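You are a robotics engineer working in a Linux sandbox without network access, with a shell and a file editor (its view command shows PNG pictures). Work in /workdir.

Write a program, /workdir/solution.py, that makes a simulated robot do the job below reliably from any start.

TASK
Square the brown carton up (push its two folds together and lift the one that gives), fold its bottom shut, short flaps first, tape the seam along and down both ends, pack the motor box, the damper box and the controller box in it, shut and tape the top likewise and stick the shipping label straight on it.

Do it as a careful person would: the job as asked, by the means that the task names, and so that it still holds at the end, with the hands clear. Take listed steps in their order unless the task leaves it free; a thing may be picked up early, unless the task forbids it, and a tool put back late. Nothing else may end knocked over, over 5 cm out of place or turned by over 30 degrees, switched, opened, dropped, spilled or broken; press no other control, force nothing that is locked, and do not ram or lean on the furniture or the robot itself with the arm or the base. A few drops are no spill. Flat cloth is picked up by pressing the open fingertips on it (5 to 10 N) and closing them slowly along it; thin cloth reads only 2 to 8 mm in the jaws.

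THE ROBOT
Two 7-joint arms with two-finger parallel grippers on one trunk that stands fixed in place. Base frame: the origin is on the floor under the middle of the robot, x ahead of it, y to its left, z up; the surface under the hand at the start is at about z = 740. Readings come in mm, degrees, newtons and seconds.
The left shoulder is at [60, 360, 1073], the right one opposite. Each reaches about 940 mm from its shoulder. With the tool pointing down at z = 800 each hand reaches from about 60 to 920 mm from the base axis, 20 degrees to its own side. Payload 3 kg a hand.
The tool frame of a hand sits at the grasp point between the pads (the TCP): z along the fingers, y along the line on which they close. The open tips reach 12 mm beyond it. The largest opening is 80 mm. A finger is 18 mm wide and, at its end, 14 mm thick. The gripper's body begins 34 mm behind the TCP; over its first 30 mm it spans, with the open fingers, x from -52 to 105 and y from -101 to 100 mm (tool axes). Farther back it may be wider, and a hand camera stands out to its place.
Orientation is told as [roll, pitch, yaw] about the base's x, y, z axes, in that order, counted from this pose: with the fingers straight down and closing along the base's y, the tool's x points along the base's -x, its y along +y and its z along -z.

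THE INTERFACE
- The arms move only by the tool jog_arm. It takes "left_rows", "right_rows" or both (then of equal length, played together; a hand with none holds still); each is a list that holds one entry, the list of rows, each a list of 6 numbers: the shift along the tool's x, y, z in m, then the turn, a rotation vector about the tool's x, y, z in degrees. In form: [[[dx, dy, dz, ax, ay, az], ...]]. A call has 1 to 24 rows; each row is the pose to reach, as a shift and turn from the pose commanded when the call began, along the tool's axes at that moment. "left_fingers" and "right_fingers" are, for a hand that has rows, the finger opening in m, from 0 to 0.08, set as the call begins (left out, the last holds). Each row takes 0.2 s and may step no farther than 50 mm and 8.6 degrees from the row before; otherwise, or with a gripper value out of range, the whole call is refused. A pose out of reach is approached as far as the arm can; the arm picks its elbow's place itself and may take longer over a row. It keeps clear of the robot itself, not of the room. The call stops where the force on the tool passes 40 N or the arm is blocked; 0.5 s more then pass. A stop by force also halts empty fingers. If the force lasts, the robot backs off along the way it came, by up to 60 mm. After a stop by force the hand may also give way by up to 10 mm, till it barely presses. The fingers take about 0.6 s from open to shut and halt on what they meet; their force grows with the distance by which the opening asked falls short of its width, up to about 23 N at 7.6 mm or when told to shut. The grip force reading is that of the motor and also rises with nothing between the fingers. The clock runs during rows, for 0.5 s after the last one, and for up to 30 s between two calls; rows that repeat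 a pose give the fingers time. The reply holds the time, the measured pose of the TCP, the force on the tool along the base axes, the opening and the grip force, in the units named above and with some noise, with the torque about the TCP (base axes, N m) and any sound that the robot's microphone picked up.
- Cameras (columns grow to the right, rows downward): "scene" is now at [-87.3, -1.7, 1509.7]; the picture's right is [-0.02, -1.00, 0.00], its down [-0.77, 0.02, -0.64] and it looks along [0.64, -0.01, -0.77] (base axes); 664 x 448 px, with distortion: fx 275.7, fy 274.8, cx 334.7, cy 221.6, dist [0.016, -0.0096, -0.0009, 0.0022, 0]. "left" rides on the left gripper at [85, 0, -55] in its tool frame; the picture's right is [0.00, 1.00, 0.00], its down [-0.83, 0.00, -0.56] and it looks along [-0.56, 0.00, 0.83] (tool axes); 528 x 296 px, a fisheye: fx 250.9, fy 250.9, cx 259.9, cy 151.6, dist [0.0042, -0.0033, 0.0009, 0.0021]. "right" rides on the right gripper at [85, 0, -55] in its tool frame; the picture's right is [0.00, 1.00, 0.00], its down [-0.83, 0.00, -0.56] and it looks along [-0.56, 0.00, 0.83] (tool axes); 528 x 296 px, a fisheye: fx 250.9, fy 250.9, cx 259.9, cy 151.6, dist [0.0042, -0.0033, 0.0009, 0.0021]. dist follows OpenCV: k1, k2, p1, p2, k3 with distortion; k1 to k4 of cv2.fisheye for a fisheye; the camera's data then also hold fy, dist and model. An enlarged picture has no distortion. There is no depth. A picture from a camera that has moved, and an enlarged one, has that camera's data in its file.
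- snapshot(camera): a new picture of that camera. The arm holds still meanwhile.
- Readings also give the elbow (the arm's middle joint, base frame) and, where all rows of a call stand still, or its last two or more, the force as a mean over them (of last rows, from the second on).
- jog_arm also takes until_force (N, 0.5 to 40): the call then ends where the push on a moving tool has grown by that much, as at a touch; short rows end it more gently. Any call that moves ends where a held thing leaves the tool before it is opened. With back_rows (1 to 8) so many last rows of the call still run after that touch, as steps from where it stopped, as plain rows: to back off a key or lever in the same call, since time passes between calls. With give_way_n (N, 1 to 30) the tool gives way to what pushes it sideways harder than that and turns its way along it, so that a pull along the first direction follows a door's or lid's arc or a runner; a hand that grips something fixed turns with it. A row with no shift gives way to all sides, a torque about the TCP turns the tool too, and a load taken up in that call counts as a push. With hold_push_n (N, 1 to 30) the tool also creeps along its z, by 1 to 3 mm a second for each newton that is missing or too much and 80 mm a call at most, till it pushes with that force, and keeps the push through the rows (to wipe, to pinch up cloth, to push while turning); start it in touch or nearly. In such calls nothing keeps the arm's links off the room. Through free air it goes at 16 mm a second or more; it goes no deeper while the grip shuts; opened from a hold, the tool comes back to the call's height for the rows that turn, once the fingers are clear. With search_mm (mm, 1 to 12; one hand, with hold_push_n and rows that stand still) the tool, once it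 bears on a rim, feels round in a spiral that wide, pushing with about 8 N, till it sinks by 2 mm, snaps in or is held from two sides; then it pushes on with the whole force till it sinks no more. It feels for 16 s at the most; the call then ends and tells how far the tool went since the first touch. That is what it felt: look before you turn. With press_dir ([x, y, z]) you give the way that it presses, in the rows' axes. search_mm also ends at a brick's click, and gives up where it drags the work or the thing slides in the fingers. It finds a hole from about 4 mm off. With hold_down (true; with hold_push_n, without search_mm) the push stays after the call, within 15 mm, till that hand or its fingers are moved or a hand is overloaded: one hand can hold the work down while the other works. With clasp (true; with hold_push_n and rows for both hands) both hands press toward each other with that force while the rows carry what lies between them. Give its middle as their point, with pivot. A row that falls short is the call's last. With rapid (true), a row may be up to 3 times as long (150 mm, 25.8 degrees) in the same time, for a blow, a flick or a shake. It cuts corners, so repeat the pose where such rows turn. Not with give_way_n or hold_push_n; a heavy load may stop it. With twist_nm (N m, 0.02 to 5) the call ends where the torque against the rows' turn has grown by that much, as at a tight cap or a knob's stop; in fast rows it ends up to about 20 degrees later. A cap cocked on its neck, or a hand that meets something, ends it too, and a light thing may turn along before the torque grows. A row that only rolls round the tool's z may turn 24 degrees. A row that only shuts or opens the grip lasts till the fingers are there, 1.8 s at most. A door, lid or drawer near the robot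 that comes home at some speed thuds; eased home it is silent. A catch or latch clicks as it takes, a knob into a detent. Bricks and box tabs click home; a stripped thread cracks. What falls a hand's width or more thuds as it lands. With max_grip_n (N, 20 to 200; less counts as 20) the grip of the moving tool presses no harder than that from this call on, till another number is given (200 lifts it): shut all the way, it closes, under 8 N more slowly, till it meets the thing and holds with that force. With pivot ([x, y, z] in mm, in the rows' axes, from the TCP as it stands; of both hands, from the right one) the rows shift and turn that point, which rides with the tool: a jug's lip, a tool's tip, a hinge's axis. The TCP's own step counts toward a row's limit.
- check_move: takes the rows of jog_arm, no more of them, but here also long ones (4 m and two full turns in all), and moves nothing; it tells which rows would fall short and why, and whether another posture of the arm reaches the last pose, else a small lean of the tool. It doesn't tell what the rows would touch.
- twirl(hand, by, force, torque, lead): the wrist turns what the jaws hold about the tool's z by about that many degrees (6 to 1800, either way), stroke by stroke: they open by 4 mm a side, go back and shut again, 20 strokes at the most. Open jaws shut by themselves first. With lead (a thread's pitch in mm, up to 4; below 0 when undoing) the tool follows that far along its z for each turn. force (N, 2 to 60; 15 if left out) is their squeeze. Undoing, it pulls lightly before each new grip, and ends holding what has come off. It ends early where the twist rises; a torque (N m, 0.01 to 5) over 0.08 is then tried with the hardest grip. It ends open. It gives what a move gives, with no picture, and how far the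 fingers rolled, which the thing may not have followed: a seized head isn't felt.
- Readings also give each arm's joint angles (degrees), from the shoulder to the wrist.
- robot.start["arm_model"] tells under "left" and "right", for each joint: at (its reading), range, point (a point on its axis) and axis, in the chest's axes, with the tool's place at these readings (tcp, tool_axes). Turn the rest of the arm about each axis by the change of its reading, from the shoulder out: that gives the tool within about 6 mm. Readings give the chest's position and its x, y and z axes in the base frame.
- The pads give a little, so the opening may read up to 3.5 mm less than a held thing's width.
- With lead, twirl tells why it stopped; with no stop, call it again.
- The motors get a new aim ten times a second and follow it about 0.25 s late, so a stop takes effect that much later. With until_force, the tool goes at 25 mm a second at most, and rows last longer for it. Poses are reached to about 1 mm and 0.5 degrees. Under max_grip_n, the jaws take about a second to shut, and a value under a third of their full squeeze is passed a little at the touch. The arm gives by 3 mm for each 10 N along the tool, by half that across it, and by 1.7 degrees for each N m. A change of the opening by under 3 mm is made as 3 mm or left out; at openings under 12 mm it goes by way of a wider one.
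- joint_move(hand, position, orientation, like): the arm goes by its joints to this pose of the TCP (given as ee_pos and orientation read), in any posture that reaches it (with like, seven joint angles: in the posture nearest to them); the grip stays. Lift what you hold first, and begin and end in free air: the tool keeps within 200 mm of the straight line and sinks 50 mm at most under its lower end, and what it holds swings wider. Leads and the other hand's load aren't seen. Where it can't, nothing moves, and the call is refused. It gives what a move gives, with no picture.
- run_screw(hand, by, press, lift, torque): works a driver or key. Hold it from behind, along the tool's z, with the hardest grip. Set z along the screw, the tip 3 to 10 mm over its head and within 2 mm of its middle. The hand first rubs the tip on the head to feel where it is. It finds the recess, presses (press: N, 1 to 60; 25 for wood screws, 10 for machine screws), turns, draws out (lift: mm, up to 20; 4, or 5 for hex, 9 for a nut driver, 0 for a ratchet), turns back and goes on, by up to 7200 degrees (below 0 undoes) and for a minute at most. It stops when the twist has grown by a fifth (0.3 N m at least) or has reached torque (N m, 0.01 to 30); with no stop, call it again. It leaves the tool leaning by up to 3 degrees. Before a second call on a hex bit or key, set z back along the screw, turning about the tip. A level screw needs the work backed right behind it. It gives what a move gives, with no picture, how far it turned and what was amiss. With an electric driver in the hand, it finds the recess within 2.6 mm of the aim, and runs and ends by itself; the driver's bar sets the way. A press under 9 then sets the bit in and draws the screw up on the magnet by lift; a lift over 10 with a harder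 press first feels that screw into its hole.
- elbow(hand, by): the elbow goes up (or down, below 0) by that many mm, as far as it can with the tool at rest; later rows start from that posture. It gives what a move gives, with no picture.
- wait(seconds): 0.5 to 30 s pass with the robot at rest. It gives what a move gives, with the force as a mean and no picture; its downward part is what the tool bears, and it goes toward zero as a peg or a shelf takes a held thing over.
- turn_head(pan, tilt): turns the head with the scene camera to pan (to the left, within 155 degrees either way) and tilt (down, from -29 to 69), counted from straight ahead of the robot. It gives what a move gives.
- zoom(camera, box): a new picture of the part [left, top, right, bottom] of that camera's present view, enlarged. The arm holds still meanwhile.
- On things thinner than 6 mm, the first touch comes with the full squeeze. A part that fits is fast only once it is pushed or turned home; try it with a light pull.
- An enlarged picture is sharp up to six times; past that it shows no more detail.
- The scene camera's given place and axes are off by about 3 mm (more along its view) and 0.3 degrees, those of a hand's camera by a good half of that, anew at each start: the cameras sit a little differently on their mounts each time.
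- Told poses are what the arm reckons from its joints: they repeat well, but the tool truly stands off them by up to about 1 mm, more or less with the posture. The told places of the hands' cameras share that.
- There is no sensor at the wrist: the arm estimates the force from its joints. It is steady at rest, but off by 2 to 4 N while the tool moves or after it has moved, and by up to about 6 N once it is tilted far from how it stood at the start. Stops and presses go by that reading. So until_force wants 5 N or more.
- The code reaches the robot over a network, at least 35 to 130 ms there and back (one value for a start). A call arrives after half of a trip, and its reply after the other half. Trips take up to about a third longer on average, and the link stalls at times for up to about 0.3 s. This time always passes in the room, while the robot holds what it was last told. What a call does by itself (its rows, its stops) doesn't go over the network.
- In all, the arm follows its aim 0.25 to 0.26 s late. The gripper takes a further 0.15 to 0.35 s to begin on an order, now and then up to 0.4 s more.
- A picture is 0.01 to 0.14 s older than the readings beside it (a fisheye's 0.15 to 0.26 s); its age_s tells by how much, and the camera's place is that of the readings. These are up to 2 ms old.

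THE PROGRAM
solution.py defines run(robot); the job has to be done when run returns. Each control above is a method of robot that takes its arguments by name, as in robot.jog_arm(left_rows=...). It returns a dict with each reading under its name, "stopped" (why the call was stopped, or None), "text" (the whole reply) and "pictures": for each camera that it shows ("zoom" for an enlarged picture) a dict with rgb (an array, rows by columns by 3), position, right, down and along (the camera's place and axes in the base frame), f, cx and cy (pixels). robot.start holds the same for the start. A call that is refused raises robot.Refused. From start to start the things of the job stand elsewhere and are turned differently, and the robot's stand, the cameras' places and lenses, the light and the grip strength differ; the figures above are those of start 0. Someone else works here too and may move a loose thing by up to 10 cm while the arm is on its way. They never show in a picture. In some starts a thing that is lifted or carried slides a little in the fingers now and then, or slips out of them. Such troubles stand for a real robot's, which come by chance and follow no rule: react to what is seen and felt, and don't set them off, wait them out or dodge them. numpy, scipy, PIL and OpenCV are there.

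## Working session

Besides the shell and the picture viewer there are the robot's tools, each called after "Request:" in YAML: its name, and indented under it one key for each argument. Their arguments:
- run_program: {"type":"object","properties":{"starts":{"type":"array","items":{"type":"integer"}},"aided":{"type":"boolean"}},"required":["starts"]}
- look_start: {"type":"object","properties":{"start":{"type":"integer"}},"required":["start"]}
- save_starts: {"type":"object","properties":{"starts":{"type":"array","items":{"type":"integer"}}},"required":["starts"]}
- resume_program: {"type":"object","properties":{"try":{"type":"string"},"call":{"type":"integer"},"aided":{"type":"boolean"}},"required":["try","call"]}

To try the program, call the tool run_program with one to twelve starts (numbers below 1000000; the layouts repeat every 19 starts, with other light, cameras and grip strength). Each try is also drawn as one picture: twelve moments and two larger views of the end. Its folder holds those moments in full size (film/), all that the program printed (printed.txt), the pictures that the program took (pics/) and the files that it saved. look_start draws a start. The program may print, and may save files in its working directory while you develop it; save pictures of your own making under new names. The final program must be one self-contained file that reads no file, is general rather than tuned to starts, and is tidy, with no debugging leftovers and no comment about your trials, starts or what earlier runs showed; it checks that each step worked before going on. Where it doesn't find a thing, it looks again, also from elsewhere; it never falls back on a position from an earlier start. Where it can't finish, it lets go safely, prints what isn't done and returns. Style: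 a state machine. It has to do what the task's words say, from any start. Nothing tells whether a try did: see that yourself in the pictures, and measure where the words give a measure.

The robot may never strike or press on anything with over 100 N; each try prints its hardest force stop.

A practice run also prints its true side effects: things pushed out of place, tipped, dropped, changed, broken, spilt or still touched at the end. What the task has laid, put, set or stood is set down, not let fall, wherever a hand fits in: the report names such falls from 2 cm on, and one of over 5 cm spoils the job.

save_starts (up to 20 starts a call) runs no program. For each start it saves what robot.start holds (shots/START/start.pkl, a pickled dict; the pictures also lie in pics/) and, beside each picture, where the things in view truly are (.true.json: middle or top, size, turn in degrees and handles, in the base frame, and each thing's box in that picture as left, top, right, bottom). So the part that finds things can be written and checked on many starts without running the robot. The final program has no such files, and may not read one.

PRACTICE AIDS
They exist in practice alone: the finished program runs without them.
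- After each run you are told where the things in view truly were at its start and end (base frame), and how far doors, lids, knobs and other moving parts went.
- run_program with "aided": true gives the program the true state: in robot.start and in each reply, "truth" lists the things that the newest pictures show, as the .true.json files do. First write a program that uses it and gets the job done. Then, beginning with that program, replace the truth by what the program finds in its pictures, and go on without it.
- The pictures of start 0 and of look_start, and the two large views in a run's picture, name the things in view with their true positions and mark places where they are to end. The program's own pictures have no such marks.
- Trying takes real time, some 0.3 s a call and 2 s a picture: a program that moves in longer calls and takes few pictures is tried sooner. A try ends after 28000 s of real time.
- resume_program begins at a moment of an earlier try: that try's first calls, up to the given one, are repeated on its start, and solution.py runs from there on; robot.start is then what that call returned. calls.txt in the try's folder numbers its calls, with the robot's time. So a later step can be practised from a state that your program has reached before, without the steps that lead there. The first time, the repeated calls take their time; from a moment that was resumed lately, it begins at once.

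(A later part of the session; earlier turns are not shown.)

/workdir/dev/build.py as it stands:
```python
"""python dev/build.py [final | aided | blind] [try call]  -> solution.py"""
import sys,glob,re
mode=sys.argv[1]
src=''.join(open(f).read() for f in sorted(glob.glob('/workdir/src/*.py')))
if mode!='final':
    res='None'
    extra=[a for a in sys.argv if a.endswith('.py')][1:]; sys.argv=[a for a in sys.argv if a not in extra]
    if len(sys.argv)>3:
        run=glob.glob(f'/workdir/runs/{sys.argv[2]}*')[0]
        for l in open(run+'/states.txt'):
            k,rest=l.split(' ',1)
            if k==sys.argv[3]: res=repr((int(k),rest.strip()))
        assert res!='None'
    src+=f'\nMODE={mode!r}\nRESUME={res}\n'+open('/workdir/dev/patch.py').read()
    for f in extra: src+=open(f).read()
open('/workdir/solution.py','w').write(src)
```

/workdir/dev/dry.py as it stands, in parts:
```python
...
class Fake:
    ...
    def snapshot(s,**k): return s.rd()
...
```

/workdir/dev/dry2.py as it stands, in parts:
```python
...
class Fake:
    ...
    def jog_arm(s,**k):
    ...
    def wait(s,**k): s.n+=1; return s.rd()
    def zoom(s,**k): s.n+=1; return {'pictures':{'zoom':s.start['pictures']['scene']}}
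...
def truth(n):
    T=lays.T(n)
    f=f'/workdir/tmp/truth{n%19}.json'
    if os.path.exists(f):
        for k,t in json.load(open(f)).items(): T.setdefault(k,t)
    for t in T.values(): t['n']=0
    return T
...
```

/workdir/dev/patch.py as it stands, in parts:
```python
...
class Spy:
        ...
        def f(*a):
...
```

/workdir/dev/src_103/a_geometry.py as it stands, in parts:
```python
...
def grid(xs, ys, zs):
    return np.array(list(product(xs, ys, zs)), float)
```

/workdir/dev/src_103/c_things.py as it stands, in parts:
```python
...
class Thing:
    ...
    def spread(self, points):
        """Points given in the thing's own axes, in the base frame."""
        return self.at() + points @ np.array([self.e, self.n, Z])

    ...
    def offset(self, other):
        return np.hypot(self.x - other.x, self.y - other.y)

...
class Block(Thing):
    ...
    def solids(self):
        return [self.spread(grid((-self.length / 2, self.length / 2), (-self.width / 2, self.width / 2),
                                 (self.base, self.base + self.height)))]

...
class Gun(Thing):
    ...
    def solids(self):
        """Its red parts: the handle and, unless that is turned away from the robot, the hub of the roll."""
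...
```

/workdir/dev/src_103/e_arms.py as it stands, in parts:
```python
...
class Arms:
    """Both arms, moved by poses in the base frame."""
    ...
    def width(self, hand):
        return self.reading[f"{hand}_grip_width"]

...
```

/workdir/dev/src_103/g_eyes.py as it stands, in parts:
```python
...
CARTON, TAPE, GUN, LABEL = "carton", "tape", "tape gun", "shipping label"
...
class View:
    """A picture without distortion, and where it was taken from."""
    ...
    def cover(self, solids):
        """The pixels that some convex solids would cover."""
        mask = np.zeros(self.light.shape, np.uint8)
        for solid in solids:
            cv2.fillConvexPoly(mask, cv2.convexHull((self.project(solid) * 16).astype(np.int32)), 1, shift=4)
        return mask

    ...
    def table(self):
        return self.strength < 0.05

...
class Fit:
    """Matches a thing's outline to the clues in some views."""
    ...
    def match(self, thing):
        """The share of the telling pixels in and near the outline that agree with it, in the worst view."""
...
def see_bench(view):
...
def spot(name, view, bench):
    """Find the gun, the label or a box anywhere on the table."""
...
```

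```bash
cd /workdir; for x in $(grep -l "left the tool" runs/*/moves.txt); do echo $x; grep -v "^  *held \|^==" $x | grep -B3 "left the tool" | sed 's/ q\[[^]]*\]//g; s/(right hand): the held thing left the tool.*//; s/ F\[[^]]*\]//g; s/:[0-9]*//g' | cut -c1-110 | head -4; done 2>/dev/null | head -72
```

```text
runs/074_start5/moves.txt
157 300.3 jog tape | r [565,-679,814] w50
158 301.8 jog tape | r [565,-679,769] w50
159 303.4 jog tape | r [566,-679,769] w22
160 306.6 jog tape | r [576,-649,982] w0 !! heard thud / stopped in row 11 
runs/081_start39/moves.txt
266 509.9 jog pack take_box | r [384,262,824] w80
267 512.0 jog pack take_box | r [384,262,782] w80
268 513.6 jog pack take_box | r [384,262,782] w56
270 517.9 jog pack | r [457,-8,984] w0 !! heard thud / stopped in row 18 
runs/081_start41/moves.txt
153 308.6 jog tape | r [388,-337,1158] w22 !! heard snap
155 310.9 jog tape | l [596,-153,1051] w60
156 312.0 jog tape lay_gun | r [388,-337,1218] w22
158 317.5 jog tape lay_gun | r [667,-645,905] w0 !! heard thud / stopped in row 24 
runs/082_start40/moves.txt
14 44.1 jog clear_table take_box | r [381,-12,820] w80
15 46.2 jog clear_table take_box | r [381,-12,780] w80
16 47.8 jog clear_table take_box | r [381,-12,780] w56
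18 49.4 jog clear_table carry | r [404,-17,851] w2 !! stopped in row 5 
runs/083_start57/moves.txt
14 47.0 jog clear_table take_box | r [427,62,820] w80
15 49.1 jog clear_table take_box | r [428,62,780] w80
16 50.7 jog clear_table take_box | r [428,62,780] w56
18 52.0 jog clear_table carry | r [435,51,850] w29 !! stopped in row 4 
runs/083_start67/moves.txt
74 152.6 jog clear_table take_box | l [474,-6,820] w80
75 154.8 jog clear_table take_box | l [474,-6,780] w80
76 156.3 jog clear_table take_box | l [474,-6,780] w56
78 157.5 jog clear_table carry | l [470,-3,850] w32 !! stopped in row 4 (left hand) the held thing left the to
runs/083_start70/moves.txt
311 588.8 jog pack take_box | r [612,48,803] w74
312 591.0 jog pack take_box | r [612,48,763] w74
313 593.0 jog pack take_box | r [612,48,764] w50
315 594.5 jog pack put_in | r [612,49,881] w0 !! stopped in row 5 
runs/083_start74/moves.txt
224 433.1 jog tape lay_tape | r [664,-240,1093] w24
226 434.3 jog let_go lay_gun | r [663,-240,1153] w22
228 439.8 jog let_go lay_gun | r [470,-655,960] w22
229 441.7 jog let_go lay_gun | r [471,-655,865] w0 !! stopped in row 4 
runs/086_start65/moves.txt
243 508.1 jog pack take_box | r [582,172,811] w67
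244 510.3 jog pack reach_for | r [582,172,771] w67
245 512.4 jog pack take_box | r [582,172,771] w44
247 516.7 jog pack put_in | r [618,-127,970] w17 !! stopped in row 19 
runs/086_start70/moves.txt
405 796.5 jog tape take_gun | r [601,-651,769] w46
406 799.9 jog tape take_gun | r [609,-650,769] w46
407 801.4 jog tape take_gun | r [608,-649,770] w22
409 803.5 jog tape use_gun | r [596,-650,867] w0 !! stopped in row 5 
runs/095_start77/moves.txt
301 619.1 jog pack take_box | r [548,193,802] w74
302 621.4 jog pack reach_for | r [548,194,764] w74
303 623.0 jog pack take_box | r [548,194,763] w51
305 625.1 jog pack put_in | r [548,193,960] w5 !! stopped in row 7 
runs/095_start84/moves.txt
135 277.6 jog tape take_gun | r [706,-634,769] w28
136 280.0 jog tape take_gun | r [726,-632,769] w28
137 281.6 jog tape take_gun | r [727,-633,769] w22
139 284.4 jog tape use_gun | r [632,-632,906] w0 !! heard thud / stopped in row 9 
runs/095_start86/moves.txt
192 385.8 jog tape take_gun | r [515,-645,769] w28
193 388.2 jog tape take_gun | r [536,-645,769] w28
194 389.8 jog tape take_gun | r [536,-644,770] w22
196 392.0 jog tape use_gun | r [535,-645,878] w0 !! stopped in row 5 
runs/099_start77/moves.txt
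353 722.1 jog pack take_box | r [547,191,804] w74
354 724.3 jog pack reach_for | r [547,191,764] w74
355 726.4 jog pack take_box | r [547,191,764] w51
356 728.2 jog pack put_in | r [547,191,961] w22 !! stopped in row 7 
```

```bash
cd /workdir; cat > dev/x_labwatch.py <<'E'

_settle=Arms.settle
def settle(s,reply,aims):
    _settle(s,reply,aims)
    fr=[f.name for f in traceback.extract_stack()]
    if 'lay_label' in fr and 'right' in aims and s.width('right')<5:
        s.robot.snapshot(camera='right'); t=s.robot.truth['shipping label']
        s.robot.log.write(f"      label {t['n']} c {t['centre']} yaw {t['yaw']} tilt {t['tilt']} z {t['foot_top_z']} w {s.width('right')} f {s.reading['right_grasp_force']}\n")
Arms.settle=settle; MAX_TROUBLE=2
E
python dev/build.py blind dev/x_labwatch.py; sed -n 70,130p dev/patch.py
```

```text
            keep(fn+('_'+a[0][:3] if isinstance(a[0],str) else ''),pics,rest,true)
            t0=time.process_time(); err=None
            try: r=real(*a)
            except Trouble as e: r='FAILED '+str(e); err=e
            spy.log.write(f'    {fn} {a[0] if isinstance(a[0],str) else ""} {brief(r)} {time.process_time()-t0:.1f}s\n'+(f'      true {brief(true)}\n' if true else ''))
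            if MODE=='aided' and true and fn in('see','see_carton') and pics[0]['camera_name']!='scene': return true
            if err: raise err
            return r
        G[fn]=f
    T=spy.truth
    fresh=lambda k: T[k]['n']>=spy.n-2 or None
    wrapit('see_bench')
    wrapit('spot',lambda a:true_thing(T,a[0]))
    wrapit('see',lambda a:true_thing(T,a[0],a[2]))
    wrapit('spot_carton',lambda a:true_carton(T,a[2][0]))
    wrapit('see_carton',lambda a:fresh('brown carton') and true_carton(T,a[1][0]))
    for fn in('see_tape','see_packed','see_label','see_held'): wrapit(fn)
FIELDS=('bench','carton','outcome','things','squaring_site','folding_site','taping_site','gun_home','gun_away','done')
def run(robot):
    spy=Spy(robot); instrument(spy); job=Job(spy); out=open('states.txt','w'); t0=time.time()
    names=[n for n,f in Job.__dict__.items() if callable(f) and n in STATE_NAMES]
    for n in names:
        def w(f=getattr(job,n),n=n):
            out.write(f"{spy.n} {dict({k:getattr(job,k) for k in FIELDS},state=n,err=job.eyes.scene_error.tolist(),aim={h:(a[0].tolist(),a[1].tolist()) for h,a in job.arms.aim.items()})!r}\n"); out.flush()
            spy.log.write(f'== {n} {spy.n}\n')
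            if n in STOP_AT: print('stopping at',n,spy.n); raise SystemExit
            try: return f()
            except (Trouble,spy.Refused): raise
            except Exception: traceback.print_exc(file=sys.stdout); raise
        w.__name__=n; setattr(job,n,w)
    state=job.survey
    if RESUME:
        d=eval(RESUME[1]); state=getattr(job,d.pop('state')); job.arms.aim={h:(np.array(a[0]),np.array(a[1])) for h,a in d.pop('aim').items()}; job.eyes.scene_error=np.array(d.pop('err')); job.__dict__.update(d)
    if MAX_TROUBLE is not None:
        lg=job.let_go; count=[0]
        def let_go():
            count[0]+=1
            if count[0]>MAX_TROUBLE: print('too much trouble',spy.n); raise SystemExit
            return lg()
        job.let_go=let_go
    try: job.run(state)
    except SystemExit: pass
    json.dump(spy.truth,open('truth.json','w'))
    print('calls',spy.n,'real',round(time.time()-t0))
STATE_NAMES='survey clear_table slide_carton square stand_carton turn_for_short_flaps fold_short_flaps turn_for_long_flaps fold_long_flaps tape return_gun roll_over spread_flaps pack raise_flaps lay_label rub_label'.split()
STOP_AT=(); MAX_TROUBLE=1
```

Request:
run_program:
  starts: [114]
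  aided: true

```text
start 114: the program ran to its end; ended at 1073 s after 458 calls; force stops 0; side effects: none; picture: runs/110_start114/film.png
truly, at the start (base frame, mm): brown carton middle [576.0, -64.0, 742.0], turned -103.0 degrees; motor box middle [430.0, 62.0, 765.0], turned 165.0 degrees; brown carton inside top [532.0, -54.0, 818.0], turned -103.0 degrees; damper box middle [417.0, 157.0, 757.0], turned -60.0 degrees; controller box middle [529.0, 243.0, 755.0], turned 60.0 degrees; shipping label middle [680.0, 152.0, 815.0], turned -53.0 degrees; brown carton back wall middle [543.0, -210.0, 751.0], turned to 178.0 degrees (shut 90.0, open 0.0); brown carton back top flap middle [629.0, -230.0, 751.0], turned to 0.0 degrees (shut 90.0, open 0.0); brown carton back bottom flap middle [456.0, -191.0, 751.0], turned to 0.0 degrees (shut 90.0, open 0.0); label feeder middle [701.0, 168.0, 777.0], turned -53.0 degrees; brown carton front top flap middle [663.0, -84.0, 742.0], turned to 0.0 degrees (shut 90.0, open 0.0); red tape gun middle [554.0, -462.0, 769.0], turned 14.0 degrees; landing cloth middle [495.0, 389.0, 760.0], its own corners [[521.0, 489.0, 741.0], [556.0, 409.0, 756.0], [526.0, 338.0, 782.0], [378.0, 425.0, 741.0]], 23% lying open; brown carton left wall middle [584.0, -30.0, 748.0], turned to 2.0 degrees (shut 90.0, open 0.0); brown carton front bottom flap middle [489.0, -44.0, 742.0], turned to 0.0 degrees (shut 90.0, open 0.0); brown carton left top flap middle [666.0, -48.0, 748.0], turned to 0.0 degrees (shut 90.0, open 0.0)
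truly, at the end (base frame, mm): brown carton middle [587.0, -182.0, 792.0], turned -144.0 degrees; motor box middle [517.0, -86.0, 768.0], turned 126.0 degrees; brown carton inside top [542.0, -120.0, 748.0], turned -144.0 degrees; damper box middle [557.0, -141.0, 761.0], turned 36.0 degrees; controller box middle [528.0, -100.0, 808.0], turned 126.0 degrees; shipping label middle [520.0, -94.0, 845.0], turned 126.0 degrees; spare motor middle [445.0, 630.0, 763.0], turned -90.0 degrees; lens filter tin middle [445.0, 725.0, 761.0], turned -90.0 degrees; red tape gun middle [557.0, -461.0, 769.0], turned 15.0 degrees; wind meter middle [550.0, 678.0, 760.0], turned -90.0 degrees; spare battery middle [445.0, 820.0, 762.0], turned -90.0 degrees; spare battery middle [550.0, 773.0, 762.0], turned -90.0 degrees; landing cloth middle [495.0, 389.0, 760.0], its own corners [[521.0, 489.0, 741.0], [556.0, 409.0, 756.0], [526.0, 338.0, 782.0], [378.0, 425.0, 741.0]], 23% lying open; brown carton right top flap middle [479.0, -163.0, 838.0], turned to 92.3 degrees (shut 90.0, open 0.0)
truly, parts that move: brown carton back wall turns from 90 (shut) to 0 (open) degrees: 178 at the start, 45 to 178 on the way, 92.5 at the end; brown carton back top flap turns from 90 (shut) to 0 (open) degrees: 0 at the start, -80.4 to 90.4 on the way, 90.4 at the end; brown carton back bottom flap turns from 90 (shut) to 0 (open) degrees: 0 at the start, -2.3 to 90.3 on the way, 90 at the end; brown carton front top flap turns from 90 (shut) to 0 (open) degrees: 0 at the start, -80.6 to 90.4 on the way, 90.2 at the end; brown carton left wall turns from 90 (shut) to 0 (open) degrees: 2 at the start, 2 to 135 on the way, 87.5 at the end; brown carton front bottom flap turns from 90 (shut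) to 0 (open) degrees: 0 at the start, 0 to 90.4 on the way, 90 at the end; brown carton left top flap turns from 90 (shut) to 0 (open) degrees: 0 at the start, 0 to 159.4 on the way, 93.4 at the end; brown carton left bottom flap turns from 90 (shut) to 0 (open) degrees: 0 at the start, 0 to 160.3 on the way, 90.9 at the end
clear_table: stopped in row 4 (right hand): the force on the tool changed by as much as was asked; the commanded pose now lies on the row's line, as far along as the tool got
All done.
calls 458 real 819
```

```bash
cd /workdir; sed -n '/== lay_label/,/== rub_label/p' runs/110_start114/moves.txt | cut -c1-200; grep -n "^==" runs/110_start114/moves.txt | tail -4; sed -n '/^class Label/,/^class /p' src/c_things.py; sed -n 150,186p src/d_poses.py
```

```text
== lay_label 398
399 962.1 joi lay_label:2011 approach:1393 | r [643,125,1048] F[0,-2,1] w50 q[-11,42,59,99,-80,26,-36]
400 963.7 jog lay_label:2011 look_down_at:1510 | r [642,125,969] F[1,-2,0] w80 q[-6,47,50,98,-92,21,-25]
    see shipping label L(679.8 154.3 217.0 75) 0.2s
      true L(680.0 152.0 217.0 75.0)
402 966.0 jog lay_label:2022 | r [608,100,835] F[0,-1,1] w36 q[-4,56,45,100,-124,21,3]
403 969.4 jog lay_label:2023 | r [647,129,837] F[0,-1,0] w36 q[0,61,44,89,-115,20,-9]
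404 971.0 jog lay_label:2024 | r [647,130,837] F[-2,-1,1] w0 q[0,61,44,89,-114,20,-9]
      label 405 c [684.0, 155.0, 829.0] yaw -53.0 tilt 1 z [815.0, 843.0] w 0.3 f 30.4
406 974.8 jog lay_label:2025 | r [623,112,945] F[0,-2,0] w0 q[-7,46,50,102,-101,20,-16]
      label 407 c [647.0, 127.0, 906.0] yaw -53.0 tilt 55 z [860.0, 951.0] w 0.3 f 30.5
408 976.3 jog lay_label:2026 rise:1409 | r [624,112,1047] F[0,-1,1] w0 q[-14,38,59,104,-81,23,-32]
      label 409 c [647.0, 127.0, 1007.0] yaw -53.0 tilt 56 z [961.0, 1053.0] w 0.3 f 30.1
410 980.5 joi lay_label:2027 | r [524,-91,1035] F[2,3,1] w0 q[69,30,-47,91,12,103,73]
      label 411 c [505.0, -104.0, 991.0] yaw 126.0 tilt 63 z [941.0, 1041.0] w 0.3 f 30.0
412 joint_move lay_label:2028 approach:1393 REFUSED it found no way there; nothing moved
413 986.1 joi lay_label:2028 approach:1393 | l [268,-27,1015] F[1,0,0] w60 q[64,-17,6,148,-39,47,102]
414 987.8 jog lay_label:2029 | l [365,-104,909] F[0,0,0] w16 q[58,13,3,130,-53,36,110]
415 989.8 jog lay_label:2030 | r [522,-93,953] F[2,2,2] w0 q[68,34,-44,97,15,93,72]
      label 416 c [503.0, -106.0, 909.0] yaw 125.0 tilt 63 z [859.0, 959.0] w 0.3 f 29.8
417 994.5 jog lay_label:2031 | r [546,-75,887] F[0,1,0] w0 q[63,45,-41,90,20,90,71]
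      label 418 c [511.0, -100.0, 869.0] yaw 126.0 tilt 22 z [844.0, 893.0] w 0.3 f 29.9
419 997.1 jog lay_label:2032 | l [483,-118,869] F[0,0,0] w16 q[52,28,-1,115,-53,31,102]
420 998.8 jog lay_label:2033 | l [483,-118,861] F[-1,3,11] w16 q[52,29,-1,115,-54,30,103]
421 1000.4 jog lay_label:2034 | r [546,-75,888] F[1,2,1] w30 q[63,45,-41,90,20,90,71]
422 1003.8 jog lay_label:2035 | r [585,-48,890] F[0,0,0] w30 q[57,53,-38,74,22,97,72]
423 1006.2 jog lay_label:2036 | r [648,-273,1011] F[2,2,2] w30 q[47,42,-48,79,10,100,53]
424 1009.7 joi lay_label:2037 | r [430,-500,1120] F[0,0,-1] w30 q[-6,-30,-13,140,-7,69,-60]
425 1011.1 jog lay_label:2038 | l [483,-118,871] F[0,-1,-1] w16 q[52,28,-1,115,-53,31,102]
426 1012.8 jog lay_label:2039 rise:1409 | l [483,-118,1014] F[-1,0,-1] w16 q[49,13,4,115,-40,43,86]
427 1016.7 joi lay_label:2040 view:1448 | l [517,24,1119] F[0,1,-1] w16 q[30,-2,4,115,6,61,-48]
428 1018.9 joi lay_label:2040 view:1448 | r [516,-268,1119] F[3,-1,1] w30 q[14,-18,-4,131,7,64,-73]
    see_carton  C(542.1 -120.8 37.2 upright 91.5 90 90 90 90 True) 0.4s
      true C(539.5 -121.5 36.0 upright 92.5 90.4 90.3 92.3 93.4 False)
    see_label  L(521.0 -94.4 35.5 105.3) 0.2s
== rub_label 430
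407:== fold_long_flaps 337
420:== tape 349
471:== lay_label 398
506:== rub_label 430
class Label(Thing):
    """The shipping label on its feeder; e points to the end that stands free."""
    up: float = 75

    def solids(self):
        return [self.spread(grid((-57, 57), (-38, 38), (self.up,)))]

    def blocks(self):
        return [self.part(-26, 0, 118, 120, 75), self.part(0, 0, 114, 76, 11, 65)]


LYING, BOTTOM_UP, ON_END, UPRIGHT = "lying", "bottom up", "on end", "upright"
LONG, SHORT, CARD, FLAP = 220.0, 150.5, 3.5, 75.0
LONG_HINGE, SHORT_HINGE = 51.3, 47.5


@dataclass(frozen=True)
class Carton(Thing):
    """The right hand's way with a box: up, and round to over the carton."""
    hold = BERTHS[name].hold
    grip, goal = box_grip(box, *hold), box_grip(packed_box(name, box, carton), *hold)
    height = carton.at(up=carton.rim + FLAP + 16 + box.height)[2]
    lifted = shifted(grip, Z * (height - grip[0][2]))
    return [lifted] + swinging("right", lifted, (np.array([carton.x, carton.y, height]), goal[1]), grip)


def stuck_label(carton):
    return Label(*carton.at(0, 35)[:2], carton.yaw, carton.rim + 1.7)


@dataclass(frozen=True)
class Pinch:
    """How the right hand takes the label: its pitch, its camera's side and its slew in the label's plane."""
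    pitch: float
    side: int
    slew: float


def peeling_pose(label, pinch, out, up):
    """The jaws above and below the label's free end."""
    axes = frame(-label.e * cos(pinch.pitch) - Z * sin(pinch.pitch), pinch.side * label.n)
    return label.at(out, 0, label.up + up), axes @ turn(Y, -pinch.side * pinch.slew)


def laying_pose(label, pinch, out, up):
    """The jaws that hold the label by one end, `out` from where its other end is to lie."""
    return peeling_pose(label, replace(pinch, pitch=55), out - 57, up)


def dabbing_pose(label, along, across, up):
    """The left fingertips on the label, leaning away from the right hand."""
    return touching(label.at(along, across, label.up + up), pitched(heading(label.yaw + 150), 30), Z)


def viewing_pose(point, distance, azimuth):
```

```bash
cd /workdir; cat > solution.py <<'E'
def run(robot):
    def show(tag):
        r=robot.snapshot(camera='scene')
        for t in r.get('truth',[]):
            if t['name']=='shipping label': print(tag,t['centre'],t['yaw'],t['tilt'],t['foot_top_z'])
    show('held')
    robot.jog_arm(right_rows=[[[0,0,0,0,0,0]]*5],right_fingers=0.06)
    show('open')
    robot.zoom(camera='right',box=[120,40,400,296])
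    robot.wait(seconds=3)
    show('later')
    robot.jog_arm(right_rows=[[[0,0,-0.06,0,0,0],[0,0,-0.06,0,0,0]]],rapid=True)
    show('jerk')
    robot.zoom(camera='scene',box=[220,110,380,220])
E
```

```text
(no output)
```

Request:
resume_program:
  try: "110_start114"
  call: 407
  aided: true

```text
start 114: the program ran to its end; ended at 983 s after 9 calls; force stops 0; side effects: ship label is still touched; picture: runs/111_start114/film.png
truly, at the start (base frame, mm): brown carton middle [576.0, -64.0, 742.0], turned -103.0 degrees; motor box middle [430.0, 62.0, 765.0], turned 165.0 degrees; brown carton inside top [532.0, -54.0, 818.0], turned -103.0 degrees; damper box middle [417.0, 157.0, 757.0], turned -60.0 degrees; controller box middle [529.0, 243.0, 755.0], turned 60.0 degrees; shipping label middle [680.0, 152.0, 815.0], turned -53.0 degrees; brown carton back wall middle [543.0, -210.0, 751.0], turned to 178.0 degrees (shut 90.0, open 0.0); brown carton back top flap middle [629.0, -230.0, 751.0], turned to 0.0 degrees (shut 90.0, open 0.0); brown carton back bottom flap middle [456.0, -191.0, 751.0], turned to 0.0 degrees (shut 90.0, open 0.0); label feeder middle [701.0, 168.0, 777.0], turned -53.0 degrees; brown carton front top flap middle [663.0, -84.0, 742.0], turned to 0.0 degrees (shut 90.0, open 0.0); red tape gun middle [554.0, -462.0, 769.0], turned 14.0 degrees; landing cloth middle [495.0, 389.0, 760.0], its own corners [[521.0, 489.0, 741.0], [556.0, 409.0, 756.0], [526.0, 338.0, 782.0], [378.0, 425.0, 741.0]], 23% lying open; brown carton left wall middle [584.0, -30.0, 748.0], turned to 2.0 degrees (shut 90.0, open 0.0); brown carton front bottom flap middle [489.0, -44.0, 742.0], turned to 0.0 degrees (shut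 90.0, open 0.0); brown carton left top flap middle [666.0, -48.0, 748.0], turned to 0.0 degrees (shut 90.0, open 0.0)
truly, at the end (base frame, mm): brown carton middle [587.0, -182.0, 792.0], turned -144.0 degrees; motor box middle [517.0, -85.0, 768.0], turned 126.0 degrees; brown carton inside top [542.0, -120.0, 748.0], turned -144.0 degrees; damper box middle [557.0, -141.0, 761.0], turned 36.0 degrees; controller box middle [528.0, -100.0, 808.0], turned 126.0 degrees; shipping label middle [597.0, 90.0, 927.0], turned -53.0 degrees; brown carton left top flap middle [601.0, -80.0, 837.0], turned to 93.4 degrees (shut 90.0, open 0.0); brown carton back top flap middle [515.0, -92.0, 843.0], turned to 90.4 degrees (shut 90.0, open 0.0); brown carton left wall middle [631.0, -56.0, 792.0], turned to 87.5 degrees (shut 90.0, open 0.0); label feeder middle [701.0, 168.0, 777.0], turned -53.0 degrees; brown carton back wall middle [492.0, -61.0, 792.0], turned to 92.5 degrees (shut 90.0, open 0.0); brown carton front top flap middle [565.0, -151.0, 843.0], turned to 90.3 degrees (shut 90.0, open 0.0); brown carton left bottom flap middle [600.0, -80.0, 746.0], turned to 91.0 degrees (shut 90.0, open 0.0); brown carton right top flap middle [479.0, -163.0, 838.0], turned to 92.4 degrees (shut 90.0, open 0.0); brown carton back bottom flap middle [515.0, -92.0, 742.0], turned to 90.0 degrees (shut 90.0, open 0.0); brown carton front bottom flap middle [565.0, -151.0, 742.0], turned to 90.0 degrees (shut 90.0, open 0.0)
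truly, parts that move: brown carton back wall turns from 90 (shut) to 0 (open) degrees: 178 at the start, 45 to 178 on the way, 92.5 at the end; brown carton back top flap turns from 90 (shut) to 0 (open) degrees: 0 at the start, -80.4 to 90.4 on the way, 90.4 at the end; brown carton back bottom flap turns from 90 (shut) to 0 (open) degrees: 0 at the start, -2.3 to 90.3 on the way, 90 at the end; brown carton front top flap turns from 90 (shut) to 0 (open) degrees: 0 at the start, -80.6 to 90.4 on the way, 90.3 at the end; brown carton left wall turns from 90 (shut) to 0 (open) degrees: 2 at the start, 2 to 135 on the way, 87.5 at the end; brown carton front bottom flap turns from 90 (shut) to 0 (open) degrees: 0 at the start, 0 to 90.4 on the way, 90 at the end; brown carton left top flap turns from 90 (shut) to 0 (open) degrees: 0 at the start, 0 to 159.4 on the way, 93.4 at the end; brown carton left bottom flap turns from 90 (shut) to 0 (open) degrees: 0 at the start, 0 to 160.3 on the way, 91 at the end
held [647.0, 128.0, 906.0] -53.0 55 [861.0, 951.0]
open [631.0, 115.0, 885.0] -53.0 55 [840.0, 930.0]
later [631.0, 115.0, 885.0] -53.0 55 [840.0, 930.0]
jerk [597.0, 90.0, 927.0] -53.0 55 [882.0, 972.0]
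```

```bash
cd /workdir; cp dev/final_103.py solution.py; cat src/g_eyes.py
```

```text
# ---------------------------------------------------------------- seeing

CAMERA_PLACE = np.array([85.0, 0, -55])
CAMERA_AXES = np.array([[0, 1, 0], [-0.827, 0, -0.562], [-0.562, 0, 0.827]])
CARTON, TAPE, GUN, LABEL = "carton", "tape", "tape gun", "shipping label"

# Hue, its tolerance and least strength, counted from the colour of the table.
TINTS = {CARTON: (-58, 11, 0.24), TAPE: (-60, 9, 0.6), GUN: (-8, 13, 0.5), "motor box": (133, 22, 0.25),
         "damper box": (-80, 10, 0.48), "controller box": (-143, 22, 0.33)}


class Lost(Trouble):
    """A thing is not where it was looked for."""


class Moved(Trouble):
    """A thing was found elsewhere than the plan had it."""


class View:
    """A picture without distortion, and where it was taken from."""

    def __init__(self, picture, table_tint=None):
        self.origin = np.array(picture["position"])
        self.axes = np.array([picture["right"], picture["down"], picture["along"]])
        self.f, self.centre = picture["f"], np.array([picture["cx"], picture["cy"]])
        levels = np.log(cv2.GaussianBlur(picture["rgb"].astype(np.float32), (0, 0), 0.8) + 4)
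        self.light = levels[..., 1]
        self.pixels = np.dstack(np.indices(self.light.shape)[::-1])
        tint = levels[..., [0, 2]] - levels[..., [1]]
        self.table_tint = self.find_table_tint(tint) if table_tint is None else table_tint
        red, blue = np.moveaxis(tint - self.table_tint, 2, 0)
        self.hue, self.strength = np.degrees(np.arctan2(blue, red)), np.hypot(red, blue)

    def find_table_tint(self, tint):
        """Of the greys at table height the table's is the bluest."""
        greys = tint[self.within((400, 800), (-600, 200)) & (np.abs(tint).max(2) < 0.3)]
        if len(greys) < 500:
            raise Lost("the table is not in view")
        blueness = greys[:, 1] - greys[:, 0]
        return np.median(greys[np.abs(blueness - np.percentile(blueness, 75)) < 0.04], axis=0)

    def project(self, points):
        rays = (points - self.origin) @ self.axes.T
        return rays[..., :2] / np.maximum(rays[..., 2:], 5) * self.f + self.centre

    def lift(self, pixels, up=0):
        """The points at a height over the table that pixels show."""
        rays = (pixels - self.centre) / self.f @ self.axes[:2] + self.axes[2]
        return self.origin + rays * (TABLE + up - self.origin[2]) / np.minimum(rays[..., 2:], -1e-3)

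    def within(self, xs, ys, up=0):
        x, y, _ = np.moveaxis(self.lift(self.pixels, up), 2, 0)
        return (x > xs[0]) & (x < xs[1]) & (y > ys[0]) & (y < ys[1])

    def scale(self, point):
        return self.f / ((point - self.origin) @ self.axes[2])

    def cover(self, solids):
        """The pixels that some convex solids would cover."""
        mask = np.zeros(self.light.shape, np.uint8)
        for solid in solids:
            cv2.fillConvexPoly(mask, cv2.convexHull((self.project(solid) * 16).astype(np.int32)), 1, shift=4)
        return mask

    def tinted(self, name):
        hue, tolerance, strength = TINTS[name]
        return (np.abs(wrap(self.hue - hue)) < tolerance) & (self.strength > strength)

    def table(self):
        return self.strength < 0.05

    def white(self):
        return (self.strength < 0.22) & (self.light > np.percentile(self.light[self.table()], 60) + 0.25)

    def clue(self, name, where=True, convex=False):
        """For each pixel: 1 where it shows the thing, -1 where it does not, 0 where it may hide it."""
        if name == LABEL:
            return np.where(closed(self.white() & where, 5), 1, -1).astype(np.float32)
        own, plain = self.tinted(name), self.strength < TINTS[name][2]
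        own &= where
        if convex or name in BOX_SIZES:
            own = filled(own & largest_patch(closed(opened(own, 2), self.f // 25)))
            plain |= self.tinted(CARTON) & ~self.tinted(TAPE)
        return np.where(own, 1, np.where(plain, -1, 0)).astype(np.float32)

    def carton_clue(self, expected):
        """Tape may be on the carton or on a roll beside it; what is packed or stuck on is part of the carton."""
        clue = self.clue(CARTON, convex=expected.sealed)
        if expected.stance == UPRIGHT:
            clue[binary_fill_holes(clue > 0)] = 1
        if not expected.sealed:
            clue[opened(self.tinted(TAPE), 5)] = 0
        return clue


def closed(mask, size):
    return cv2.morphologyEx(mask.astype(np.uint8), cv2.MORPH_CLOSE, np.ones((int(size),) * 2)) > 0


def opened(mask, size):
    return cv2.morphologyEx(mask.astype(np.uint8), cv2.MORPH_OPEN, np.ones((int(size),) * 2)) > 0


def largest_patch(mask):
    _, patches, stats, _ = cv2.connectedComponentsWithStats(mask.astype(np.uint8), connectivity=4)
    return patches == 1 + stats[1:, cv2.CC_STAT_AREA].argmax() if len(stats) > 1 else mask


def filled(mask):
    hull = np.zeros(mask.shape, np.uint8)
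    if mask.any():
        cv2.fillConvexPoly(hull, cv2.convexHull(cv2.findNonZero(mask.astype(np.uint8))), 1)
    return hull > 0


class Fit:
    """Matches a thing's outline to the clues in some views."""

    def __init__(self, name, views, clues=None):
        self.name, self.views = name, views
        self.clues = [cv2.GaussianBlur(clue, (0, 0), 1.2) for clue in clues or [view.clue(name) for view in views]]

    def score(self, thing):
        solids = thing.solids()
        return sum(float(cv2.multiply(clue, view.cover(solids), dtype=cv2.CV_32F).sum())
                   for view, clue in zip(self.views, self.clues))

    def improve(self, thing, steps, halvings):
        """Pattern search over some of a thing's fields."""
        best = self.score(thing)
        for scale in 0.5 ** np.arange(halvings + 1):
            for _ in range(12):
                before = best
                for (name, step), sign in product(steps.items(), (1, -1)):
                    trial = replace(thing, **{name: getattr(thing, name) + sign * step * scale})
                    score = self.score(trial)
                    if score > best + 2 * step * scale:
                        thing, best = trial, score
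                if best == before:
                    break
        return thing

    def best(self, guesses, steps, halvings):
        rough = [self.improve(guess, steps, 1) for guess in guesses]
        return self.improve(max(rough, key=self.score), steps, halvings)

    def match(self, thing):
        """The share of the telling pixels in and near the outline that agree with it, in the worst view."""
        shares = []
        for view, clue in zip(self.views, self.clues):
            cover = view.cover(thing.solids())
            near = cv2.dilate(cover, np.ones((3, 3)), iterations=int(np.sqrt(cover.sum()) / 12)) > cover
            inside = clue[cover > 0]
            agreed, against = (inside > 0.3).sum(), (inside < -0.3).sum() + (clue[near] > 0.3).sum()
            shares.append(agreed / max(agreed + against, 0.3 * cover.sum(), 1))
        return min(shares)

    def checked(self, thing, least):
        if self.match(thing) < least:
            raise Lost(f"the {self.name} is not to be seen")
        return thing


def density(view, mask, size):
    """The share of a mask in a square of some size on the table, round each pixel."""
    return cv2.blur(mask.astype(np.float32), (int(size * view.scale(np.array([600, -150, TABLE]))),) * 2)


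def peak(view, values, up):
    return view.lift(view.pixels.reshape(-1, 2)[values.argmax()], up)[:2]


def see_bench(view):
    table = opened(view.table() & ~view.white() & view.within((200, 1100), (-800, 500)), 3)
    table &= largest_patch(closed(table | opened(view.tinted(CARTON), 9), 7))
    x, y, _ = view.lift(view.pixels[table]).T
    front, left = np.percentile(x, 0.3) - 2, np.percentile(y, 99.7) + 4
    white = opened(view.white(), 3)
    border = white & ~np.roll(white, -1, axis=0) & np.roll(view.table() & ~white, -4, axis=0)
    foot = view.lift(view.pixels[border & view.within((front + 300, front + 600), (left - 780, left - 220))])
    if len(foot) < 50:
        raise Lost("the leaflet is not to be seen")
    lines = [(yaw, depth) for yaw in np.arange(-15, 15.5, 1) for depth in (foot @ heading(yaw))[::5]]
    yaw, depth = max(lines, key=lambda line: (np.abs(foot @ heading(line[0]) - line[1]) < 4).sum())
    ends = np.percentile(foot[np.abs(foot @ heading(yaw) - depth) < 5] @ heading(yaw + 90), (1, 99))
    middle = depth * heading(yaw) + ends.mean() * heading(yaw + 90)
    return Bench(front, left, Block(*middle[:2], yaw, 0, max(420, 830 - np.ptp(ends)), 265))


def on_bench(view, bench, up):
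    return view.within((bench.front - 40, bench.front + 560), (bench.left - 980, bench.left + 110), up)


def spot(name, view, bench):
    """Find the gun, the label or a box anywhere on the table."""
    clue = view.clue(name, on_bench(view, bench, 30))
    if name == LABEL:
        dark = view.light < np.median(view.light[view.table()]) - 0.4
        place = peak(view, density(view, clue > 0, 65) ** 2 * density(view, dark & view.table(), 150), 75)
        guesses = [Label(*place, yaw) for yaw in (140, 180, 220)]
    elif name == GUN:
        place = peak(view, density(view, clue > 0, 65), 55)
        guesses = [Gun(*(place - along * heading(yaw)[:2]), yaw) for yaw in range(-60, 61, 30) for along in (36, -89)]
    else:
        place = peak(view, density(view, clue > 0, 70), 25)
        guesses = [Block(*place, yaw, *BOX_SIZES[name]) for yaw in (0, 45, 90, 135)]
    fit = Fit(name, [view], [clue])
    steps = dict(x=8, y=8, yaw=10)
    thing = fit.best(guesses, steps, 3)
    if fit.match(thing) < 0.75:
        thing = fit.best(thing.guises(), steps, 3)
    return fit.checked(thing, 0.5)


def see(name, view, expected):
    """Measure the gun, the label or a box from near by."""
    near = view.within((expected.x - 200, expected.x + 200), (expected.y - 110, expected.y + 110), 40)
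    fit = Fit(name, [view], [view.clue(name, near)])
    fits = [fit.best([replace(guise, yaw=guise.yaw + angle) for angle in (0, -15, 15)], dict(x=4, y=4, yaw=4), 4)
            for guise in expected.guises()]
    return fit.checked(max(fits, key=fit.score), 0.75)


def spot_carton(view, bench, expected):
    """Find the carton anywhere on the table, in one of some expected shapes."""
    card = opened(view.tinted(CARTON) & ~view.tinted(TAPE), 3)
    patch = largest_patch(card & on_bench(view, bench, 0))
    if patch.sum() < 500:
        raise Lost("the carton is not to be seen")
    guesses = []
    for carton, angle in product(expected, (0, -30, 30)):
        carton = replace(carton, yaw=carton.yaw + angle)
        outline = carton.blocks()[0]
        shift = view.lift(view.pixels[patch].mean(0), outline.height / 2) - outline.at()
        guesses.append(carton.moved(shift))
    fit = Fit(CARTON, [view], [view.carton_clue(expected[-1])])
    return fit.checked(fit.best(guesses, dict(x=16, y=16, yaw=8), 3), 0.7)


def see_carton(views, expected):
    """Measure the carton from two sides; it should be much like one of those expected."""
    fit = Fit(CARTON, views, [view.carton_clue(expected[-1]) for view in views])
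    steps = dict(x=6, y=6, yaw=3)
    carton = fit.best(expected, steps, 1)
    if carton.shear > 2 and carton.stance != ON_END:
        steps["shear"] = 4
    if carton.stance in (BOTTOM_UP, UPRIGHT) and not carton.sealed:
        steps.update(left=8, right=8)
        for flap in ("left", "right", "near", "far"):
            carton = max((replace(carton, **{flap: getattr(carton, flap) + change}) for change in range(-90, 91, 15)),
                         key=lambda trial: fit.score(trial) - 8 * abs(getattr(trial, flap) - getattr(carton, flap)))
    return fit.checked(fit.improve(carton, steps, 4), 0.85)


def see_tape(views, carton):
    """Whether tape covers the seam, the near end in the first view and the far end in the last.

    Each stretch of it is redder than the card beside it.
    """
    def redness(view, along, across, up):
        patch = view.cover([carton.spread(grid(along, across, carton.rim + np.array(up)))]) > 0
        return np.median(view.strength[patch] * cos(view.hue[patch])) if patch.any() else np.nan

    def taped(view, along, up):
        bare = np.mean([redness(view, along, across, up) for across in ((36, 60), (-60, -36))])
        return redness(view, along, (-8, 8), up) > bare + 0.08

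    seam = all(any(taped(view, (along, along + 20), (2,)) for view in views) for along in range(-100, 100, 20))
    return seam and all(taped(view, (end * (LONG / 2 + CARD),), up)
                        for view, end in ((views[0], -1), (views[-1], 1)) for up in ((-12, -24), (-24, -36)))


def see_label(views, carton):
    """Measure the label on top of the carton, if it is there."""
    tops = [view.cover(carton.part(0, 0, LONG + 10, SHORT + 20, 0, carton.rim).solids()) > 0 for view in views]
    fit = Fit(LABEL, views, [np.where(filled(opened(view.white() & top, 3)), 1, -1).astype(np.float32)
                             for view, top in zip(views, tops)])
    label = fit.improve(stuck_label(carton), dict(x=8, y=8, yaw=4), 4)
    return label if fit.match(label) > 0.6 else None


def see_packed(name, views, carton):
    """Whether a few square centimetres of a box's colour show in the carton's mouth."""
    mouth = carton.part(0, 0, LONG, SHORT, 0, carton.rim).solids()
    return any((opened(view.tinted(name), 3) * view.cover(mouth)).sum() > 300 * view.scale(carton.at(up=50)) ** 2
               for view in views)


class Eyes:
    """Takes enlarged pictures of places in the room."""

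    def __init__(self, robot, arms):
        self.robot, self.arms = robot, arms
        self.cameras = robot.start["pictures"]
        self.table_tints = {}
        self.scene_error = np.zeros(3)

    def close_up(self, name, point, radius):
        camera = self.cameras[name]
        if name in HANDS:
            origin, axes = self.arms.pose(name)
            ray = CAMERA_AXES @ (axes.T @ (point - origin) - CAMERA_PLACE)
            pixel = unit(ray[:2]) * np.arccos(unit(ray)[2])
            reach = radius / np.linalg.norm(ray)
        else:
            ray = np.array([camera["right"], camera["down"], camera["along"]]) @ (point - camera["position"])
            pixel, reach = ray[:2] / ray[2], radius / ray[2]
        corners = camera["f"] * (pixel + [[-reach], [reach]]) + (camera["cx"], camera["cy"])
        box = np.clip(corners, 0, np.array(camera["rgb"].shape[1::-1]) - 1)
        picture = self.robot.zoom(camera=name, box=box.astype(int).ravel().tolist())["pictures"]["zoom"]
        view = View(picture, self.table_tints.get(name))
        self.table_tints[name] = view.table_tint
        if name == "scene":
            view.origin -= self.scene_error
        return view

    def overview(self):
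        return self.close_up("scene", np.array([620, -180, TABLE]), 450)
```

```bash
cd /workdir; cat > tmp/labfp.py <<'E'
import sys,json,glob; sys.path.insert(0,'.')
from solution import *
from PIL import Image
def load(f):
    j=json.load(open(f[:-4]+'.json')); j['rgb']=np.array(Image.open(f).convert('RGB'))
    return j
j=load('runs/103_start114/pics/468_zoom.png'); print({k:v for k,v in j.items() if k!='rgb'})
E
python tmp/labfp.py; ls runs/103_start114/pics/*_zoom.png | head -5; ls runs/095_start86/ | grep -i "spot" | head
```

```text
{'position': [-87.5, 1.9, 1509.7], 'right': [0.0255, -0.9997, -0.0001], 'down': [-0.7692, -0.0196, -0.6387], 'along': [0.6385, 0.0163, -0.7694], 'f': 516.8, 'cx': 234.7, 'cy': 247.5, 'age_s': 0.046}
runs/103_start114/pics/003_zoom.png
runs/103_start114/pics/007_zoom.png
runs/103_start114/pics/008_zoom.png
runs/103_start114/pics/012_zoom.png
runs/103_start114/pics/016_zoom.png
case_003_spot_carton.pkl
case_003_spot_con.pkl
case_003_spot_dam.pkl
case_003_spot_mot.pkl
case_003_spot_shi.pkl
case_003_spot_tap.pkl
case_010_spot_carton.pkl
case_010_spot_con.pkl
case_010_spot_dam.pkl
case_010_spot_mot.pkl
```

```bash
cd /workdir; cat > tmp/labfp.py <<'E'
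import sys,json,glob; sys.path.insert(0,'.')
import solution as S
from solution import *
from PIL import Image
def load(f):
    j=json.load(open(f[:-4]+'.json')); j['rgb']=np.array(Image.open(f).convert('RGB'))
    return j
def chk(s,t,least): chk.m=s.match(t); return t
S.Fit.checked=chk
def feat(v,l):
    top=v.cover([l.spread(grid((-85,33),(-60,60),(75,)))])>0
    top&=~(cv2.dilate(v.cover(l.solids()),np.ones((5,5)))>0)
    dark=v.light<np.median(v.light[v.table()])-0.1
    return round(dark[top].mean(),2)
for run in sorted(glob.glob('runs/103_*')+glob.glob('runs/098_*')):
    fs=sorted(glob.glob(run+'/pics/*_zoom.png')); out=[]; bench=None; tint=None
    for f in fs:
        j=json.load(open(f[:-4]+'.json'))
        if j['position'][2]>1480 and j['position'][0]<0 and j['f']<700:
            v=View(load(f),tint); tint=v.table_tint; bench=bench or see_bench(v)
            l=spot(LABEL,v,bench); out.append((f[-12:-9],round(l.x),round(l.y),round(l.yaw),round(chk.m,2),feat(v,l)))
    print(run[5:],*[' '.join(map(str,o))+' |' for o in out])
E
python tmp/labfp.py
```

```text
098_start100 003 704 -33 165 0.99 0.88 | 013 703 -33 165 0.99 0.89 |
098_start104 004 718 149 172 0.99 0.77 | 013 718 149 172 0.99 0.76 | 026 718 149 172 1.0 0.76 |
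098_start106 004 736 66 188 0.99 0.95 | 014 736 65 188 1.0 0.96 | 023 736 66 188 0.99 0.96 |
098_start110 003 776 52 185 0.99 0.83 | 012 776 52 185 0.99 0.84 |
098_start111 004 699 38 171 0.99 0.9 | 013 700 38 170 0.99 0.89 |
098_start112 003 589 3 180 0.99 0.9 | 012 589 2 180 0.99 0.9 |
098_start113 003 625 133 215 0.99 0.84 | 012 625 133 215 0.99 0.83 | 038 625 133 215 0.99 0.85 | 309 626 134 215 0.99 0.86 |
098_start95 004 673 156 216 1.0 0.8 | 013 673 155 216 1.0 0.82 | 474 739 14 180 0.74 0.4 |
098_start97 004 591 101 175 0.98 0.89 | 013 591 101 175 0.98 0.87 |
098_start98 003 760 41 190 1.0 0.88 | 013 761 41 190 1.0 0.88 |
103_start114 003 685 162 218 1.0 0.83 | 012 685 161 218 1.0 0.85 | 468 587 337 190 0.77 0.0 | 493 588 335 188 0.77 0.0 | 517 711 335 190 0.75 0.05 | 525 585 335 190 0.77 0.0 |
103_start115 004 670 153 198 0.99 0.78 | 013 669 153 198 0.99 0.8 | 026 670 153 198 0.99 0.79 | 082 670 153 198 0.99 0.81 |
103_start118 004 745 123 182 0.99 0.84 | 013 745 123 182 0.99 0.84 | 281 745 123 182 1.0 0.82 |
103_start120 004 816 -13 175 0.96 0.83 | 013 817 -13 175 0.95 0.83 |
103_start121 004 637 173 185 0.98 0.79 | 013 637 173 185 0.99 0.79 |
103_start122 004 843 84 150 1.0 0.86 | 013 843 84 150 1.0 0.85 |
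103_start124 004 614 38 184 0.99 0.74 | 013 614 38 184 0.99 0.74 |
103_start126 003 657 76 215 1.0 0.68 | 012 657 76 215 1.0 0.64 |
103_start127 004 734 9 180 0.99 0.95 | 013 734 10 180 0.99 0.95 |
103_start128 003 788 65 205 1.0 0.82 | 012 788 65 205 1.0 0.83 |
```

```bash
cd /workdir; cat > tmp/labfp2.py <<'E'
import sys,json,glob,pickle; sys.path.insert(0,'.')
import solution as S
from solution import *
def chk(s,t,least): chk.m=s.match(t); return t
S.Fit.checked=chk
res=[]
for f in sorted(glob.glob('runs/0[89]*/case_*_spot_shi.pkl')+glob.glob('runs/1*/case_*_spot_shi.pkl')):
    c=pickle.load(open(f,'rb')); p=dict(c['pics'][0]); p['rgb']=cv2.imdecode(p['rgb'],1)
    try:
        a=eval(c['args']); t=eval(c['true'])
    except Exception as e: continue
    if t is None: continue
    v=View(p,p['table_tint']); l=spot(LABEL,v,a[1])
    res.append((round(chk.m,2),round(l.offset(t)),p['camera_name'],f[5:-13],round(t.up)))
res.sort(); print(len(res)); print(*res[:25],sep='\n'); print([r for r in res if r[2]!='scene'][:20]); print([r for r in res if r[1]>30])
E
python tmp/labfp2.py
```

```text
242
(np.float64(0.77), 266, 'scene', '081_start39/case_512', 105)
(np.float64(0.79), 273, 'scene', '083_start64/case_466', 105)
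(np.float64(0.79), 276, 'scene', '081_start46/case_418', 105)
(np.float64(0.79), 277, 'scene', '081_start46/case_432', 105)
(np.float64(0.8), 276, 'scene', '081_start46/case_425', 105)
(np.float64(0.8), 313, 'scene', '101_start89/case_526', 105)
(np.float64(0.81), 341, 'scene', '086_start68/case_456', 105)
(np.float64(0.82), 313, 'scene', '101_start89/case_512', 105)
(np.float64(0.82), 313, 'scene', '101_start89/case_540', 105)
(np.float64(0.88), 302, 'scene', '081_start44/case_462', 105)
(np.float64(0.89), 301, 'scene', '081_start44/case_469', 105)
(np.float64(0.9), 301, 'scene', '081_start44/case_455', 105)
(np.float64(0.96), 5, 'scene', '082_start45/case_010', 75)
(np.float64(0.96), 5, 'scene', '082_start45/case_021', 75)
(np.float64(0.96), 6, 'scene', '082_start45/case_003', 75)
(np.float64(0.97), 0, 'scene', '082_start40/case_039', 75)
(np.float64(0.97), 2, 'scene', '082_start40/case_283', 75)
(np.float64(0.97), 4, 'scene', '082_start40/case_003', 75)
(np.float64(0.97), 6, 'scene', '083_start62/case_003', 75)
(np.float64(0.97), 6, 'scene', '086_start62/case_003', 75)
(np.float64(0.97), 7, 'scene', '083_start62/case_210', 75)
(np.float64(0.97), 7, 'scene', '083_start62/case_283', 75)
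(np.float64(0.97), 7, 'scene', '083_start62/case_360', 75)
(np.float64(0.97), 7, 'scene', '086_start62/case_010', 75)
(np.float64(0.97), 7, 'scene', '086_start62/case_293', 75)
[]
[(np.float64(0.77), 266, 'scene', '081_start39/case_512', 105), (np.float64(0.79), 273, 'scene', '083_start64/case_466', 105), (np.float64(0.79), 276, 'scene', '081_start46/case_418', 105), (np.float64(0.79), 277, 'scene', '081_start46/case_432', 105), (np.float64(0.8), 276, 'scene', '081_start46/case_425', 105), (np.float64(0.8), 313, 'scene', '101_start89/case_526', 105), (np.float64(0.81), 341, 'scene', '086_start68/case_456', 105), (np.float64(0.82), 313, 'scene', '101_start89/case_512', 105), (np.float64(0.82), 313, 'scene', '101_start89/case_540', 105), (np.float64(0.88), 302, 'scene', '081_start44/case_462', 105), (np.float64(0.89), 301, 'scene', '081_start44/case_469', 105), (np.float64(0.9), 301, 'scene', '081_start44/case_455', 105)]
```

```bash
cd /workdir; cat >> tmp/labfp2.py <<'E'
E
sed -i 's/    res.append((round(chk.m,2),/    rim=v.cover([l.spread(grid((-85,33),(-60,60),(l.up,)))])>v.cover(l.solids())\n    res.append((round(float(np.median(v.light[rim])-np.median(v.light[v.table()])),2),/; s/^res.sort.*/res.sort(); t=[r[0] for r in res if r[1]<30]; print(min(t),t[-8:]); print([r[0] for r in res if r[1]>30])/' tmp/labfp2.py; python tmp/labfp2.py; sed -i 's/^def feat(v,l):/def feat(v,l):\n    rim=v.cover([l.spread(grid((-85,33),(-60,60),(l.up,)))])>v.cover(l.solids()); return round(float(np.median(v.light[rim])-np.median(v.light[v.table()])),2)/' tmp/labfp.py; python tmp/labfp.py | awk -F'|' '{print $1 "|" $(NF-1)}'
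```

```text
-0.3 [-0.1, -0.1, -0.1, -0.09, -0.09, -0.09, -0.09, -0.08]
[-0.19, -0.18, -0.17, -0.17, -0.16, -0.14, -0.13, -0.09, -0.09, -0.09, 0.01, 0.27]
098_start100 003 704 -33 165 0.99 -0.17 | 013 703 -33 165 0.99 -0.16 
098_start104 004 718 149 172 0.99 -0.13 | 026 718 149 172 1.0 -0.13 
098_start106 004 736 66 188 0.99 -0.19 | 023 736 66 188 0.99 -0.19 
098_start110 003 776 52 185 0.99 -0.2 | 012 776 52 185 0.99 -0.2 
098_start111 004 699 38 171 0.99 -0.18 | 013 700 38 170 0.99 -0.18 
098_start112 003 589 3 180 0.99 -0.17 | 012 589 2 180 0.99 -0.16 
098_start113 003 625 133 215 0.99 -0.14 | 309 626 134 215 0.99 -0.15 
098_start95 004 673 156 216 1.0 -0.15 | 474 739 14 180 0.74 0.3 
098_start97 004 591 101 175 0.98 -0.16 | 013 591 101 175 0.98 -0.16 
098_start98 003 760 41 190 1.0 -0.21 | 013 761 41 190 1.0 -0.21 
103_start114 003 685 162 218 1.0 -0.16 | 525 585 335 190 0.77 0.71 
103_start115 004 670 153 198 0.99 -0.15 | 082 670 153 198 0.99 -0.17 
103_start118 004 745 123 182 0.99 -0.22 | 281 745 123 182 1.0 -0.19 
103_start120 004 816 -13 175 0.96 -0.24 | 013 817 -13 175 0.95 -0.23 
103_start121 004 637 173 185 0.98 -0.12 | 013 637 173 185 0.99 -0.12 
103_start122 004 843 84 150 1.0 -0.26 | 013 843 84 150 1.0 -0.26 
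103_start124 004 614 38 184 0.99 -0.13 | 013 614 38 184 0.99 -0.12 
103_start126 003 657 76 215 1.0 -0.11 | 012 657 76 215 1.0 -0.11 
103_start127 004 734 9 180 0.99 -0.18 | 013 734 10 180 0.99 -0.18 
103_start128 003 788 65 205 1.0 -0.22 | 012 788 65 205 1.0 -0.22 
```

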